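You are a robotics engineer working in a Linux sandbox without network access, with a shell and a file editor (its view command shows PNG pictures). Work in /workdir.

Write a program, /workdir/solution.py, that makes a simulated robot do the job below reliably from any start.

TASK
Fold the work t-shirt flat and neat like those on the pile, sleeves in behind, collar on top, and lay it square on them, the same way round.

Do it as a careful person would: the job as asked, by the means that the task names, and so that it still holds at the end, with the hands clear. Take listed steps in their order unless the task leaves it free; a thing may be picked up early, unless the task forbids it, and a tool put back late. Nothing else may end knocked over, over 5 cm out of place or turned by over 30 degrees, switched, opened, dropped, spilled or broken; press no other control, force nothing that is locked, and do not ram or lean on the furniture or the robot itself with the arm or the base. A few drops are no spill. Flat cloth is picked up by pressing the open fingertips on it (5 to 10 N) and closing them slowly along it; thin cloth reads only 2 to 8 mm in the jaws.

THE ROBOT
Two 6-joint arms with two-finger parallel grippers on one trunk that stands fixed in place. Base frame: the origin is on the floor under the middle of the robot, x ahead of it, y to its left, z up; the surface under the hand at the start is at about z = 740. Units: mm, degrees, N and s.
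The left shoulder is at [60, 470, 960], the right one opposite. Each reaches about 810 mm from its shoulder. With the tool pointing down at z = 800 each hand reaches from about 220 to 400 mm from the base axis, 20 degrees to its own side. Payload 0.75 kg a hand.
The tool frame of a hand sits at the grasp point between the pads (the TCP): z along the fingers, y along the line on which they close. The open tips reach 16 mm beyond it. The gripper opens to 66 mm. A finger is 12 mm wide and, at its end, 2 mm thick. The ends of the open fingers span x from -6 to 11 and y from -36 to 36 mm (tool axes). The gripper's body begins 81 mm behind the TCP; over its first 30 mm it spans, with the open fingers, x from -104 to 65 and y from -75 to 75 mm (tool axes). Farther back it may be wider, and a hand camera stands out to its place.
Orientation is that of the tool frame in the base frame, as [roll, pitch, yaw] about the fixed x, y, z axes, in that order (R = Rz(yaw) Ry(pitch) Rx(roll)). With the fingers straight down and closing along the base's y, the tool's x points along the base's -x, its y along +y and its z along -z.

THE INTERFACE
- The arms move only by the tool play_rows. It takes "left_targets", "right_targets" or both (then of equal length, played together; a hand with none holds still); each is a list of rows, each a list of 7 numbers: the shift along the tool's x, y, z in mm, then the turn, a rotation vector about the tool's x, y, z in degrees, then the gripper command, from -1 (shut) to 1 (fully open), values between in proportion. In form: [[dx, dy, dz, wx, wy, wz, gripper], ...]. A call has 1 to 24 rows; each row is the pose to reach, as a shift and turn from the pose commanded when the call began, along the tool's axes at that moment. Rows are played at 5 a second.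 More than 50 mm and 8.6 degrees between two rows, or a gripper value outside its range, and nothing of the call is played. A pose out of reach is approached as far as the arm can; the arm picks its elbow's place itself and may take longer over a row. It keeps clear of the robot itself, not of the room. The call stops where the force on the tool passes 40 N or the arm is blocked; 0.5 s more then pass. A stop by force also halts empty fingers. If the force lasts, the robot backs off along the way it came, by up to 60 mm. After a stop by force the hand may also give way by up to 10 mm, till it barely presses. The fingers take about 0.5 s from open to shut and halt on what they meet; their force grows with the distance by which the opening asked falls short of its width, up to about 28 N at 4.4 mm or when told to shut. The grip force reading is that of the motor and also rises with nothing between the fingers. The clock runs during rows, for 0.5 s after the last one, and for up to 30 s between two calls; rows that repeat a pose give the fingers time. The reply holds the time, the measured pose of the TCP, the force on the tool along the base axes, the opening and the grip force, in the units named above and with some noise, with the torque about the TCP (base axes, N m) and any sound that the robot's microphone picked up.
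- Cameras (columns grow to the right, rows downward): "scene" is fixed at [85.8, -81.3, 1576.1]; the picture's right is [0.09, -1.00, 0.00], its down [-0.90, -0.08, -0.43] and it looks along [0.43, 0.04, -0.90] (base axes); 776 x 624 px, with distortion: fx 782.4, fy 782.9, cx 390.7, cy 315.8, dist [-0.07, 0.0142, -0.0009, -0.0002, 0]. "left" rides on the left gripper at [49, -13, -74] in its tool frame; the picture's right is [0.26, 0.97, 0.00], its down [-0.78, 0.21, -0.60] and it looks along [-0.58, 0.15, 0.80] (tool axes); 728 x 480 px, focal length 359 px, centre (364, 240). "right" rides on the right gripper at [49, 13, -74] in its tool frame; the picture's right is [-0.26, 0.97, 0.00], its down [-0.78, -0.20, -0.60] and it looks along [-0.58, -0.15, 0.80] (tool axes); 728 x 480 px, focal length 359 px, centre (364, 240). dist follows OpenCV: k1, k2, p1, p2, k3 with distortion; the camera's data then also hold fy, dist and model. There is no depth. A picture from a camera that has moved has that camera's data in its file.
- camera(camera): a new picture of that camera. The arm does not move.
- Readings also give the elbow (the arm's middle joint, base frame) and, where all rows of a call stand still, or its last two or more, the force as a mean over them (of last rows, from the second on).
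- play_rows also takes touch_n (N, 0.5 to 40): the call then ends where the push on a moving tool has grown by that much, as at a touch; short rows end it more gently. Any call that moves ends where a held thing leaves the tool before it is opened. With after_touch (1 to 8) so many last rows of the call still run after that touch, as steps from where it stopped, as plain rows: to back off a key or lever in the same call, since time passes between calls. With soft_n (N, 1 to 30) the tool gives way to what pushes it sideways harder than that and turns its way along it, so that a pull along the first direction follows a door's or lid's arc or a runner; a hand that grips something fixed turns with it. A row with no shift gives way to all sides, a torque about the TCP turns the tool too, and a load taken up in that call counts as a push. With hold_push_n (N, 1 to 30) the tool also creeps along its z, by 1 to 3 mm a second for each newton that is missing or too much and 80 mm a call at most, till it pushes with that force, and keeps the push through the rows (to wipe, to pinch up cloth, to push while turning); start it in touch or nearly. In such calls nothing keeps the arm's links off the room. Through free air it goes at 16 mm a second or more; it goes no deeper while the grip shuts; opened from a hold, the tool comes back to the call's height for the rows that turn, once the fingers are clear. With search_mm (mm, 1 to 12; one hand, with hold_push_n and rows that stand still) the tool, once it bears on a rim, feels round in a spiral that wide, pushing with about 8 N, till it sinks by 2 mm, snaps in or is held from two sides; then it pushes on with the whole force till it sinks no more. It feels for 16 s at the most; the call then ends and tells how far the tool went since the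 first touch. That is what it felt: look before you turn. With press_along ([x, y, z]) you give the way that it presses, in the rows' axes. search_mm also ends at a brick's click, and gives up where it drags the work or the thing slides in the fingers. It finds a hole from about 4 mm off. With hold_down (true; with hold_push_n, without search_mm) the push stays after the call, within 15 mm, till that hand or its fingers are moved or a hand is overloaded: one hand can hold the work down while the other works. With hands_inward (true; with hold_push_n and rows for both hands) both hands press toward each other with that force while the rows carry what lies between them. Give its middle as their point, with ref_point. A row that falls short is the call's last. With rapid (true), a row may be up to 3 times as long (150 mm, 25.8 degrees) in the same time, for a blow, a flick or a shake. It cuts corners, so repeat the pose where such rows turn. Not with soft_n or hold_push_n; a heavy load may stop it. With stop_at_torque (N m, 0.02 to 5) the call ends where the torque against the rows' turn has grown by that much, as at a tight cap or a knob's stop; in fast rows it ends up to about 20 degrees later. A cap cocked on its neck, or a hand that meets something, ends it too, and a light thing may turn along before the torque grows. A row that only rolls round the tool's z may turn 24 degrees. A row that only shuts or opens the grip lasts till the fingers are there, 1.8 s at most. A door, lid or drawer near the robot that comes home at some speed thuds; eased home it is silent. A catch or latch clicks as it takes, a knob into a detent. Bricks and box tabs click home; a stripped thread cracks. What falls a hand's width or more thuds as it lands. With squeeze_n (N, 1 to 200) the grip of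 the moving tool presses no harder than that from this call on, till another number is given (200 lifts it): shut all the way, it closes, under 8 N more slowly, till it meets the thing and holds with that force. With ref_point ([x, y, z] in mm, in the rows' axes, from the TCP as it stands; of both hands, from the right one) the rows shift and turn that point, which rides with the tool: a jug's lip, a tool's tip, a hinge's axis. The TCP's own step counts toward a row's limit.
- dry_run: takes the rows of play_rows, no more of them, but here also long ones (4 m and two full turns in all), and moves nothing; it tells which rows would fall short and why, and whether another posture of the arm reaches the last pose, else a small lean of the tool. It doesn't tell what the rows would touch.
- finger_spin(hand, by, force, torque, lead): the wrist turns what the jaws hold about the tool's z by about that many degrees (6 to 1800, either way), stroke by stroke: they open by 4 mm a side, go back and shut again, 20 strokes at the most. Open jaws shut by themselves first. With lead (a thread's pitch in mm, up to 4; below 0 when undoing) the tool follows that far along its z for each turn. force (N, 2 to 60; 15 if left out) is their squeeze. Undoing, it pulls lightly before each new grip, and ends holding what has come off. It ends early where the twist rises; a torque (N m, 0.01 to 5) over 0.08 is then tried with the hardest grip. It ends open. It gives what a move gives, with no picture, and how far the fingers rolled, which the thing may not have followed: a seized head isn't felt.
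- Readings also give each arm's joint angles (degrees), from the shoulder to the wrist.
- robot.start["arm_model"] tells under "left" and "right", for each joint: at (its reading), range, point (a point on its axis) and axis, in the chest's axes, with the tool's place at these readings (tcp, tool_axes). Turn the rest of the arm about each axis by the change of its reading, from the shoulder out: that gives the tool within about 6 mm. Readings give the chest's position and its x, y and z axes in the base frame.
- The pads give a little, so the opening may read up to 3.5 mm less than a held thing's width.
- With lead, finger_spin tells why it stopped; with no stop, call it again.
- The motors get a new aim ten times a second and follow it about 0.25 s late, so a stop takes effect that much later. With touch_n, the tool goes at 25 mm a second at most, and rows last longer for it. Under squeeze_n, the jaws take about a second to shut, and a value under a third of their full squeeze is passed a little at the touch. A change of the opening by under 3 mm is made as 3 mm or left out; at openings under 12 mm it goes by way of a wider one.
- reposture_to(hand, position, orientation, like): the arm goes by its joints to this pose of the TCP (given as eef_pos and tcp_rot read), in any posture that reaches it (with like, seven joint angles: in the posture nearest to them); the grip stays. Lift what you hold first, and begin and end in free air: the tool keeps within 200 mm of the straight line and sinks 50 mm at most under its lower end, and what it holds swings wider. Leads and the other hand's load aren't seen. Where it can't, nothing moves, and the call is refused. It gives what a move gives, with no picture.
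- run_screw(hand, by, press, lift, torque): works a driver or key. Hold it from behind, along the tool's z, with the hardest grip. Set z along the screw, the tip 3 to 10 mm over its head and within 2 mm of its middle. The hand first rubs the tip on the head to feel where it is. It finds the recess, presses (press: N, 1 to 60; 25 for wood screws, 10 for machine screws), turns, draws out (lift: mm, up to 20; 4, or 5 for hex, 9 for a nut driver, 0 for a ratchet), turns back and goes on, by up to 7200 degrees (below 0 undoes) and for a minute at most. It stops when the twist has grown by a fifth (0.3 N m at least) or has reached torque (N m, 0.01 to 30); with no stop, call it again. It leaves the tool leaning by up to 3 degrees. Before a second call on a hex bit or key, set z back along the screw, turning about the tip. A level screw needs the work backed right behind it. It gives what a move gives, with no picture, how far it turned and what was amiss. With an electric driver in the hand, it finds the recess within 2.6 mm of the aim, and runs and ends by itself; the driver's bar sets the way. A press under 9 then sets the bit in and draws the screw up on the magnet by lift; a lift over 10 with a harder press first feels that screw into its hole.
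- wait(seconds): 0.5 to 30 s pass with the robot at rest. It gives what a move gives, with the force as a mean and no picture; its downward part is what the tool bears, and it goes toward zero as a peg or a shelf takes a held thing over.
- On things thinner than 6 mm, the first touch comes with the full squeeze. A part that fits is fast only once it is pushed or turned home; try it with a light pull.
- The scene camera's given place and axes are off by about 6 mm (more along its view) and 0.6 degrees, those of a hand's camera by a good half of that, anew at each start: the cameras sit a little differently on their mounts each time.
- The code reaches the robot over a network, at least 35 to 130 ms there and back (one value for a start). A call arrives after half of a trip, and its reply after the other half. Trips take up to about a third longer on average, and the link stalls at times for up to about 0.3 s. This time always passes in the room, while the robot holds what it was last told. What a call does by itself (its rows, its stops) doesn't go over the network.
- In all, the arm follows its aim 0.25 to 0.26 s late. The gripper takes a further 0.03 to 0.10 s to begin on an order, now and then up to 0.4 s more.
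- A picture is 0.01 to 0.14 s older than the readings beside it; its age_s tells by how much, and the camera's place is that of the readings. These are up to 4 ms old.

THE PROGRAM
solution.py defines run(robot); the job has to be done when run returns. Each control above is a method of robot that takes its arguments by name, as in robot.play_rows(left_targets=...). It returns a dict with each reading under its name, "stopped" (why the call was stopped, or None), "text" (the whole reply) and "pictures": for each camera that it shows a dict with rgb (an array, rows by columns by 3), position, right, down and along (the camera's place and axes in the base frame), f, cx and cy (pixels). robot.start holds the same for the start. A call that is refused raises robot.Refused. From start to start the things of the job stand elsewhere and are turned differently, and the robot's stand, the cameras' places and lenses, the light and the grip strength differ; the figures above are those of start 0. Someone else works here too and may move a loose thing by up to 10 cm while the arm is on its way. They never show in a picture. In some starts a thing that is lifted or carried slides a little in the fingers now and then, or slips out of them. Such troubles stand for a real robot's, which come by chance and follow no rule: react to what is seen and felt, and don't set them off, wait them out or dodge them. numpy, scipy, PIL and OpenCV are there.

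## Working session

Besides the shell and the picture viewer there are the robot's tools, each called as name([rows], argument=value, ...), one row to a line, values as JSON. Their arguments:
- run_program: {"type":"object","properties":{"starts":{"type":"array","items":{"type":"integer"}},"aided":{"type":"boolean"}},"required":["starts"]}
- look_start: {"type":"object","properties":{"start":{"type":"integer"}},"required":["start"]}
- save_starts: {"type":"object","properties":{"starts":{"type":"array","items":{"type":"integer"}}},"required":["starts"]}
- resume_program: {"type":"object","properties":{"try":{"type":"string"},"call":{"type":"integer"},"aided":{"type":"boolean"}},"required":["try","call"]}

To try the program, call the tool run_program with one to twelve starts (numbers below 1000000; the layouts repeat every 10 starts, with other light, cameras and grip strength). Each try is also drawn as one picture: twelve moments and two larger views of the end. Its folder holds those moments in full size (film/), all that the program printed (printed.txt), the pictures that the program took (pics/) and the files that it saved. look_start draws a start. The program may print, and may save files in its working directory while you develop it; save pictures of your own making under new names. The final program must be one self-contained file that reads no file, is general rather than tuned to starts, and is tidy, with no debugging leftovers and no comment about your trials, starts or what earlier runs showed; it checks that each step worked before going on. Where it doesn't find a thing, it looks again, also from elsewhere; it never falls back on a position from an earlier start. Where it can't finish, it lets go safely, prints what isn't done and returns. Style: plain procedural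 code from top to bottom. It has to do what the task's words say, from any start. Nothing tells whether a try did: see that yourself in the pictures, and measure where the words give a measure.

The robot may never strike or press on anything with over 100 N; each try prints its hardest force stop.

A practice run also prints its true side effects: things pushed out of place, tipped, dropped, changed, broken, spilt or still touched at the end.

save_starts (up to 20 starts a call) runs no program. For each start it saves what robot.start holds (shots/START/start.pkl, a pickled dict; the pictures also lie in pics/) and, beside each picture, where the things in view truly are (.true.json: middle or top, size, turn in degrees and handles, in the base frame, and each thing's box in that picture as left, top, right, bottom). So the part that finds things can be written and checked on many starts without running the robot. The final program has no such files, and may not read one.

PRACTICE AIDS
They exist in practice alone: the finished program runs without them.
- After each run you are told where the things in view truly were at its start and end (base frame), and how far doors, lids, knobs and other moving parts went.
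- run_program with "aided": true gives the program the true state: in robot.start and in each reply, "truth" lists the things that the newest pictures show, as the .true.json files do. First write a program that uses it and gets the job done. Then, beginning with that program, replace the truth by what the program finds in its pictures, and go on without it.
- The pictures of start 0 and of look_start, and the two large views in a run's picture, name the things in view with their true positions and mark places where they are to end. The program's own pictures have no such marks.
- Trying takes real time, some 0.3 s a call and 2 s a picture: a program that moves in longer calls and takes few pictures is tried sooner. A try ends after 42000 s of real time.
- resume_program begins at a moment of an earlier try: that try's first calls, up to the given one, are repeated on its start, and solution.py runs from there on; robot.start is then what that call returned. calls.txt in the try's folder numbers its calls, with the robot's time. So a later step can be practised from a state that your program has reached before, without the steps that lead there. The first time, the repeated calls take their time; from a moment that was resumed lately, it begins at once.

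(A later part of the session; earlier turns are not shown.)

View /workdir/pics/m.png

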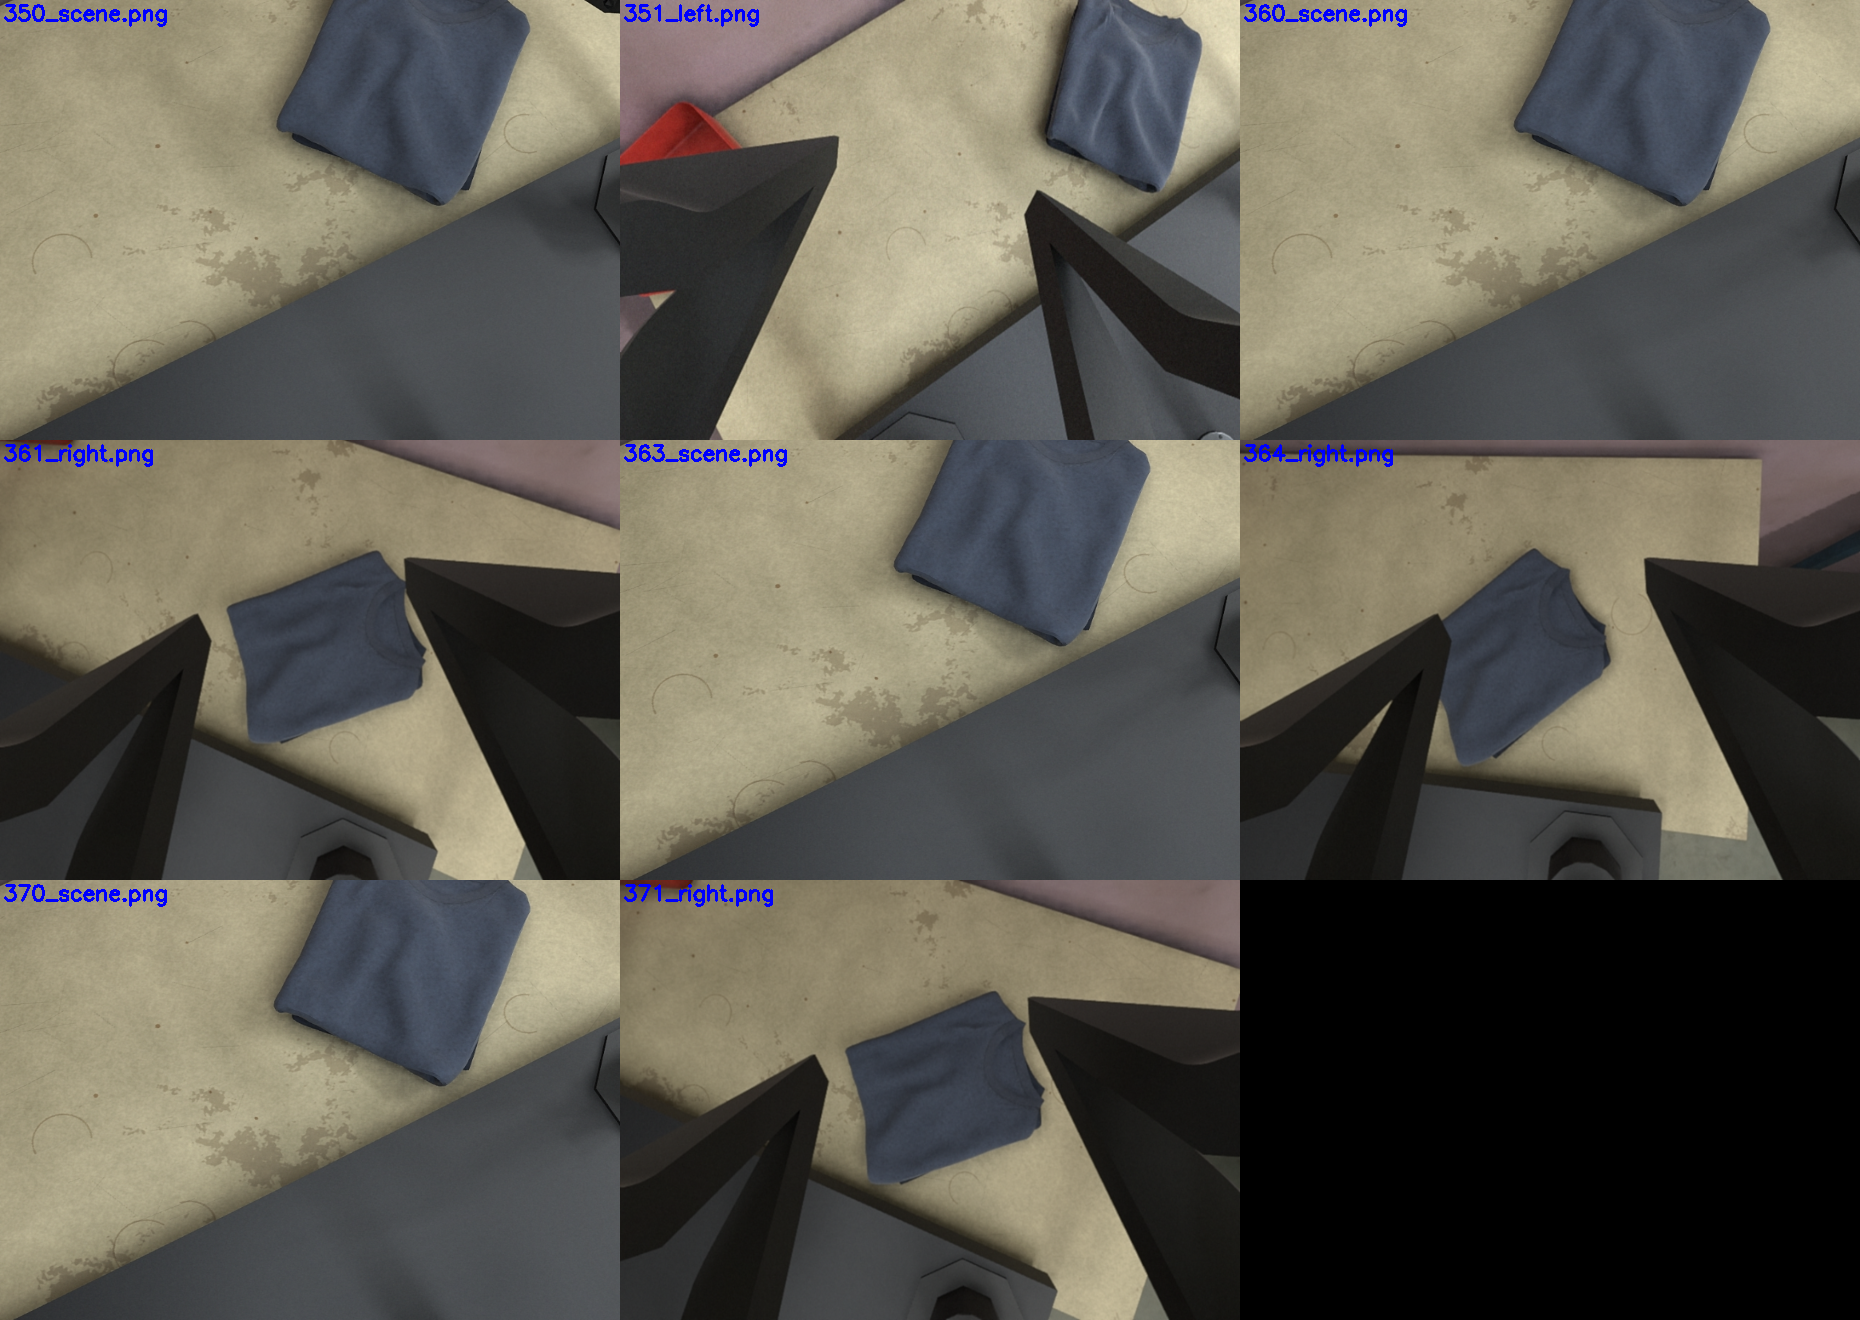

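```bash
cd /workdir && cmp solution.py final_062.py && wc -l solution.py
```

```text
1236 solution.py
```

```bash
cd /workdir && cat src/g_steps.py
```

```text
# ---------------------------------------------------------------- spreading the shirt

def see_shirt():
    """Views, and the shirt's cells on the map. A pile that someone has moved belongs where it is now."""
    before = state['pile']
    views = look(['left']) if holds('right') else see_pile(before)
    if np.linalg.norm(state['pile'][:2] - before[:2]) > 30:
        state['home'] = state['home'] + state['pile'] - before
    move(rapid=True, left=[goal([390, 470, 1290], 165, 30), goal(), goal()])
    views += filter(None, [take_view('left')])
    state['room'] = room_chart(views)
    return views, shirt_mask(views, state['pile'])


def first_reachable(hand, mask, tips, heading=None):
    for tip in tips:
        place, inward = place_at(mask, tip)
        pose = pinch_pose(hand, place, inward if heading is None else heading)
        if pose:
            return pose
    raise Trouble(f'the {hand} hand reaches no end of the shirt', 'afresh', 'other end')


def lay_out_long(hand):
    """Hangs the shirt from this hand and lays it along the table's front, the held end to the right."""
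    p, beside_pile = aim(hand), edge(state['pile'], 90) + 70
    if hand == 'left':
        hang = [goal([380, np.clip(p[1], 150, 480), 1250], -30, 0), goal([335, 640, 1480], -30)]
        lay = [goal([330, 620, 1430]), goal([320, max(-40, beside_pile), 790], -60, 0)]
    else:
        hang = [goal([380, max(70, beside_pile + 110), 1280], 60, 0)]
        lay = [goal([370, max(60, beside_pile + 110), 1120]), goal([320, max(-90, beside_pile), 790], 90, 0)]
    move(**{hand: [goal(at(p[:2], max(p[2], 930))), *hang]})
    check_hold([hand])
    state.update(covered=False, shape=(PILE_OUTLINE, PILE_TOP))
    move(**{hand: lay})
    release([hand])


def park(hand):
    release([hand])
    move(**{hand: [goal(SHOULDER[hand] + [300, 0, 140], lean=0)]})


def let_go():
    """Opens and raises both hands, after laying on the table what hangs from them."""
    for hand in sorted(HANDS, key=holds):
        hangs = list(filter(holds, HANDS)) == [hand] and aim(hand)[2] > 900
        for step in (lay_out_long, park) if hangs else (park,):
            with suppress(Trouble):
                step(hand)


def start_afresh(toward):
    """Lays the shirt out long from an end that lies toward the given vector."""
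    for _ in range(4):
        try:
            mask = see_shirt()[1]
            pose = pinch_pose('left', *place_at(mask, tips_of(mask, toward)[0]))
            if pose:
                pinch({'left': pose})
                return lay_out_long('left')
            toward = [0, -3]
            pinch({'right': first_reachable('right', mask, tips_of(mask, toward))})
            lay_out_long('right')
        except Trouble:
            note('TROUBLE', _tb.format_exc(0))  #D
            let_go()
    raise Trouble('the shirt could not be picked up')


def stretch_out(away, lower):
    """Lifts the shirt with both hands, so that it falls open, and lays it down away from the robot or toward it.
    The right hand keeps its hold. The hands go lower where the shirt hangs short, as it does from a narrow hold."""
    gap = np.linalg.norm(aim('left') - aim('right'))
    drop = np.clip(np.interp(gap, [590, 635], [55, 0]) + lower, 0, 80)
    aside = next((y for y in (0, 25) if lookup(state['room'], [700, 395 - y]) > 15), 50)
    right, span = (-105, min(gap, 670)) if away else (-195 - aside, min(gap + 90, 685))
    note('rope', away, gap, width('left'), width('right'))  #D

    def both(*waypoints):
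        move(left=[tips_to('left', [x - behind, right + span - slack, z], -45) for x, behind, z, slack in waypoints],
             right=[tips_to('right', [x, right + slack, z], 45) for x, _, z, slack in waypoints])
        check_hold(HANDS)

    if away:
        both((340, 0, 950, 20), (275, 0, 1270, 0))
        both((280, 0, 1160, 0), (430, 40, 930, 0), (640, 110, 815, 5), (635, 110, 785, 20))
    else:
        both((480, 60, 1020, 50), (470, 0, 1340, 20), (520, 0, 1365, 0))
        end = max(225, 193 + drop)
        both((690, 0, 1355, 0), (700, 0, 1320 - drop, 0), (680, 0, 1282 - drop, 0), (450, 0, 1052 - drop, 0),
             (end, 0, end + 602 - drop, 8), (max(end, 238), 0, 795, 35), (max(end, 252), 0, 790, 40))
        move(right=[goal(head=0)])
    release(['left'])


def spread_out(away):
    """Holds the shirt by the cuff at its right end. Held at the hem too and laid away from the robot, it shows its
    other cuff; held at both cuffs and laid toward the robot, it lies flat. Gives the ends of the cross fold."""
    mask = see_shirt()[1]
    if np.ptp(border_of(mask)[:, 1]) < (580 if away else 480):
        raise Trouble('the shirt does not lie at full length', 'other end')
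    if away:
        poses = {'right': first_reachable('right', mask, tips_of(mask, [0, -3])[:2])}
    else:
        poses = {hand: first_reachable(hand, mask, [find_cuff(mask, side)], -60 * side)
                 for hand, side in zip(HANDS, (1, -1))}
    side, was_away, lower = 1, True, 0 if away else -55
    for _ in range(7):
        checkpoint('unspread')  #D
        if 'left' not in poses:
            held = poses['right'][0] if poses else aim('right')
            border, corners = corners_of(mask, 40, 0.42)
            ends = [p for p in border[corners] if np.linalg.norm(p - held[:2]) > 400]
            poses['left'] = first_reachable('left', mask, sorted(ends, key=lambda p: -p @ [side, 0.8]), -45)
        pinch(poses, opening=0.4)
        stretch_out(away, lower)
        mask = see_shirt()[1]
        waist = not away and find_waist(mask)
        if waist:
            release(['right'])
            return waist
        hem = not away and find_far_edge(border_of(mask))
        if not away:
            lower = 30 if hem and placed(hem[0], [0, 160])[0] < 660 and lower >= 0 else 0
        poses, side = {}, -1 if away else 1
        away, was_away = bool(hem) or not (away or was_away), away
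    raise Trouble('the shirt did not fall open', 'other end')


# ---------------------------------------------------------------- folding

def fold_across(ends):
    """Hangs the shirt from the ends of its cross fold, so that its wrinkles drop out, and draws it flat."""
    poses = {hand: pinch_pose(hand, *ends[hand]) for hand in HANDS}
    if not all(poses.values()):
        raise Trouble('the fold is out of reach', 'spread', 'afresh')
    gathered = sum(18 * abs(np.sin(np.radians(poses[hand][1] - ends[hand][1]))) for hand in HANDS)
    half_span = (np.linalg.norm(ends['left'][0] - ends['right'][0]) - gathered + 8) / 2
    note('fold ends', ends, poses, half_span)  #D

    def both(*waypoints):
        ways = {}
        for hand, side in zip(HANDS, (1, -1)):
            head = poses[hand][1] - ends[hand][1] - 90 * side
            ways[hand] = [tips_to(hand, [x, 228 + side * half_span, z], head) for x, z in waypoints]
        move(**ways)
        check_hold(HANDS)

    pinch(poses, opening=0.7)
    note('widths', width('left'), width('right'))  #D
    both((200 + aim('left')[0] / 2, 950), (330, 1160), (203, 1155))
    both((200, 1120), (213, 1055), (390, 990), (592, 758))
    release(HANDS)


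def take_fold_line(half, grips):
    """Pinches all layers on the right fold line, this far from the cross fold."""
    poses = {hand: pinch_pose(hand, placed(half, [grips[hand], 139]), half[2] - 190, slant=21) for hand in HANDS}
    if not all(poses.values()):
        raise Trouble('the fold line is out of reach', 'smooth', 'spread')
    pinch(poses, lift=18)
    note('widths', width('left'), width('right'), poses)  #D
    if width('right') < 4.3:
        raise Trouble('the right hand does not get all layers', 'smooth', 'spread')


def fold_onto_pile(half, length):
    """Lifts the half-folded shirt along its right fold line, so that this side hangs behind, carries it over the
    pile and lays it down in a U, which turns the left side under."""
    pile = state['pile']
    head = pile[2] + 170
    for v, z in ((70, 1010), (125, 960)):
        move(rapid=z > 1000, **{hand: [goal(at(placed(pile, [u, v]), z), head, 0), goal()]
                                for hand, u in zip(HANDS, (-170, 110))})
    errors = {hand: (reading_error(hand)[0] + measured(hand) - aim(hand)) * [1, 1, 0] for hand in HANDS}
    move(rapid=True, left=[goal([480, 200, 1050], 0, 0)], right=[goal([400, -250, 1050], 30, 0)])

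    grips = {'left': 18, 'right': max(262, length - 104)}
    take_fold_line(half, grips)
    ends = {'left': grips['left'] - length / 2 - 4, 'right': grips['right'] - length / 2 + 4}
    half_span = (ends['right'] - ends['left']) / 2
    middle = (aim('left') + aim('right'))[:2] / 2
    shift(HANDS, [0, 0, 60])
    swing = [(0, middle + [0, 60], 1000), (20, (450, 130), 1200), (55, (480, 60), 1270), (90, (500, -50), 1280)]
    move(**{hand: [goal(at(centre + side * half_span * way(turn), z), turn - 10, 21 * way(-10))
                   for turn, centre, z in swing] for hand, side in zip(HANDS, (1, -1))})
    check_hold(HANDS)

    def lay(step, *waypoints):
        """Each waypoint: how far ahead the hands are, the place of each across the pile, and their height."""
        ways = {hand: [] for hand in HANDS}
        for ahead, *places, z in waypoints:
            along = np.sqrt(4 * half_span ** 2 - (places[0] - places[1]) ** 2)
            for hand, u, v in zip(HANDS, (0, along), places):
                xy = placed(pile, [ends['left'] + ahead + u, v])
                ways[hand].append(tips_to(hand, at(xy, PILE_TOP + z) - errors[hand], head))
        move(step, **ways)
        check_hold(HANDS)

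    state['covered'] = True
    lay(45, (9, 170, 150, 490))
    checkpoint('hang')  #D
    state['robot'].wait(seconds=1)
    state['n'] += 1  #D
    lay(25, (9, 150, 125, 440), (9, 50, 15, 335), (9, -130, -170, 321), (9, -125, -159, 285), (9, -107, -132, 258))
    lay(30, (8, -84, -105, 231), (6, 2, -12, 134), (3, 98, 92, 32), (3, 123, 117, 14))
    release(HANDS)


def pat_down():
    """Presses the folds of the laid shirt flat with the open fingertips."""
    look(['left'])
    places = [(-150, -95, 0), (-150, 95, 0), (-130, 115, 90), (80, 110, 90), (-40, -112, 90), (-125, -115, 90)]
    for u, v, turn in places:
        pose = pinch_pose('right', placed(state['pile'], [u, v]), state['pile'][2] + turn, PILE_TOP + 9)
        if pose:
            p, head, lean = pose
            try:
                move(right=[goal(p + [0, 0, 80], head, lean, 0.6)] + [goal(p + [0, 0, z]) for z in (15, 0, 1, 80)])
            except Trouble:
                note('TROUBLE', _tb.format_exc(0))  #D
                shift(['right'], [0, 0, 80])


def lies_square():
    """Whether the shirt lies on the pile, collar up and within its edges. From now on the pile is known by the shape
    that it has with the shirt."""
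    views = []
    for aside in ((-10, 100, 0), (0, 0, 0), (30, 70, -30), (-20, 40, -30)):
        if len(views) < 2:
            views += look(['right'], aside)[1:]
    border = covered_border(views, state['pile']) if views else None
    if border is None:
        return False
    state['shape'] = cv2.approxPolyDP(border.astype(np.float32), 3, True)[:, 0].astype(float), SHIRT_TOP
    note('VERDICT', border.min(0), border.max(0), np.ptp(border, axis=0)); report(); checkpoint('seen')  #D
    outside = (np.abs(border) > PILE_HALF + 25).any(axis=1)
    return outside.sum() * CELL < 16 and collar_on_pile(views, state['pile'])


def take_off_pile():
    """Brings the shirt from the pile back to the table, if the fingers find it there."""
    for place in ((-140, 100), (120, 100), (0, 0), (120, -90), (-120, -90)):
        for hand in HANDS:
            xy = placed(state['pile'], place)
            pose = pinch_pose(hand, xy, azimuth(hand, xy), SHIRT_TOP)
            if pose and state['covered']:
                with suppress(Trouble):
                    pinch({hand: pose}, opening=0.4)
                    lay_out_long(hand)
                let_go()
    state.update(covered=False, shape=(PILE_OUTLINE, PILE_TOP))
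    see_pile(state['pile'])
```

```bash
cd /workdir; cat src/z_run.py
```

```text
# ---------------------------------------------------------------- the job
# A remedy names the step from which the work is taken up:
#   'heap', 'afresh', 'other end': lay the shirt out long, from the end that lies in the direction below
#   'spread': lift the half-folded shirt by its cuffs and lay it flat
#   'smooth': lift it by its cross fold and draw it flat
#   'again': the same as before

END_TO_TAKE = {'heap': [0, 0.2], 'afresh': [0, -3], 'other end': [0, 3]}


def fold_in_half(remedy):
    """Leaves the shirt folded across, front up. Gives how far it extends toward the pile."""
    slide_pile(out_of_the_way, 50)
    if remedy in END_TO_TAKE:
        start_afresh(END_TO_TAKE[remedy])
    fold_across(find_fold(see_shirt()[1]) if remedy == 'smooth' else spread_out(away=remedy != 'spread'))
    views, mask = see_shirt()
    measure_half(views, mask)
    return border_of(mask)[:, 1].min()


def fold_shirt():
    """Goes through the steps, and after any trouble takes them up again where the remedy says."""
    remedy, troubles = 'heap', Counter()
    for _ in range(ATTEMPTS):
        try:
            if state['covered'] and not lies_square():
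                take_off_pile()
            if not state['covered']:
                sleeve = fold_in_half(remedy)
                remedy = 'smooth'
                slide_pile(within_reach, np.clip(sleeve + 2, -72, -55))
                checkpoint('ready')  #D
                fold_onto_pile(*measure_half(*see_shirt()))
            pat_down()
            if lies_square():
                return
            raise Trouble('it does not lie square')
        except Trouble as trouble:
            note('TROUBLE', trouble)  #D
            reason, *remedies = trouble.args
            chosen = remedies[troubles[reason] % len(remedies)] if remedies else 'afresh'
            remedy = remedy if chosen == 'again' else chosen
            troubles[reason] += 1
            let_go()
    raise Trouble(reason)


def put_pile_back():
    """Slides the pile to where it lay, looking for it anew after any trouble."""
    for _ in range(3):
        with suppress(Trouble):
            return slide_pile(back_home, 150)
        let_go()
        see_pile(state['pile'])
    slide_pile(back_home, 150)


def begin(robot):
    state.clear()
    state.update(robot=robot, reply=robot.start, grain=np.zeros(MAP_XY.shape[:2], np.float32),
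                 change={hand: np.zeros(6) for hand in HANDS}, shape=(PILE_OUTLINE, PILE_TOP), covered=False)
    for hand in HANDS:
        adopt_reading(hand, 1)


def run(robot):
    begin(robot)
    try:
        see_pile()
    except Trouble as trouble:
        print(f'The shirt is not folded: {trouble.args[0]}.')
        return
    state['home'] = state['pile']
    for step, undone in ((fold_shirt, 'The shirt is not folded on the pile'),
                         (put_pile_back, 'The pile is not in its place')):
        try:
            step()
        except Trouble as trouble:
            print(f'{undone}: {trouble.args[0]}.')
            let_go()
    report(); checkpoint('home')  #D
```

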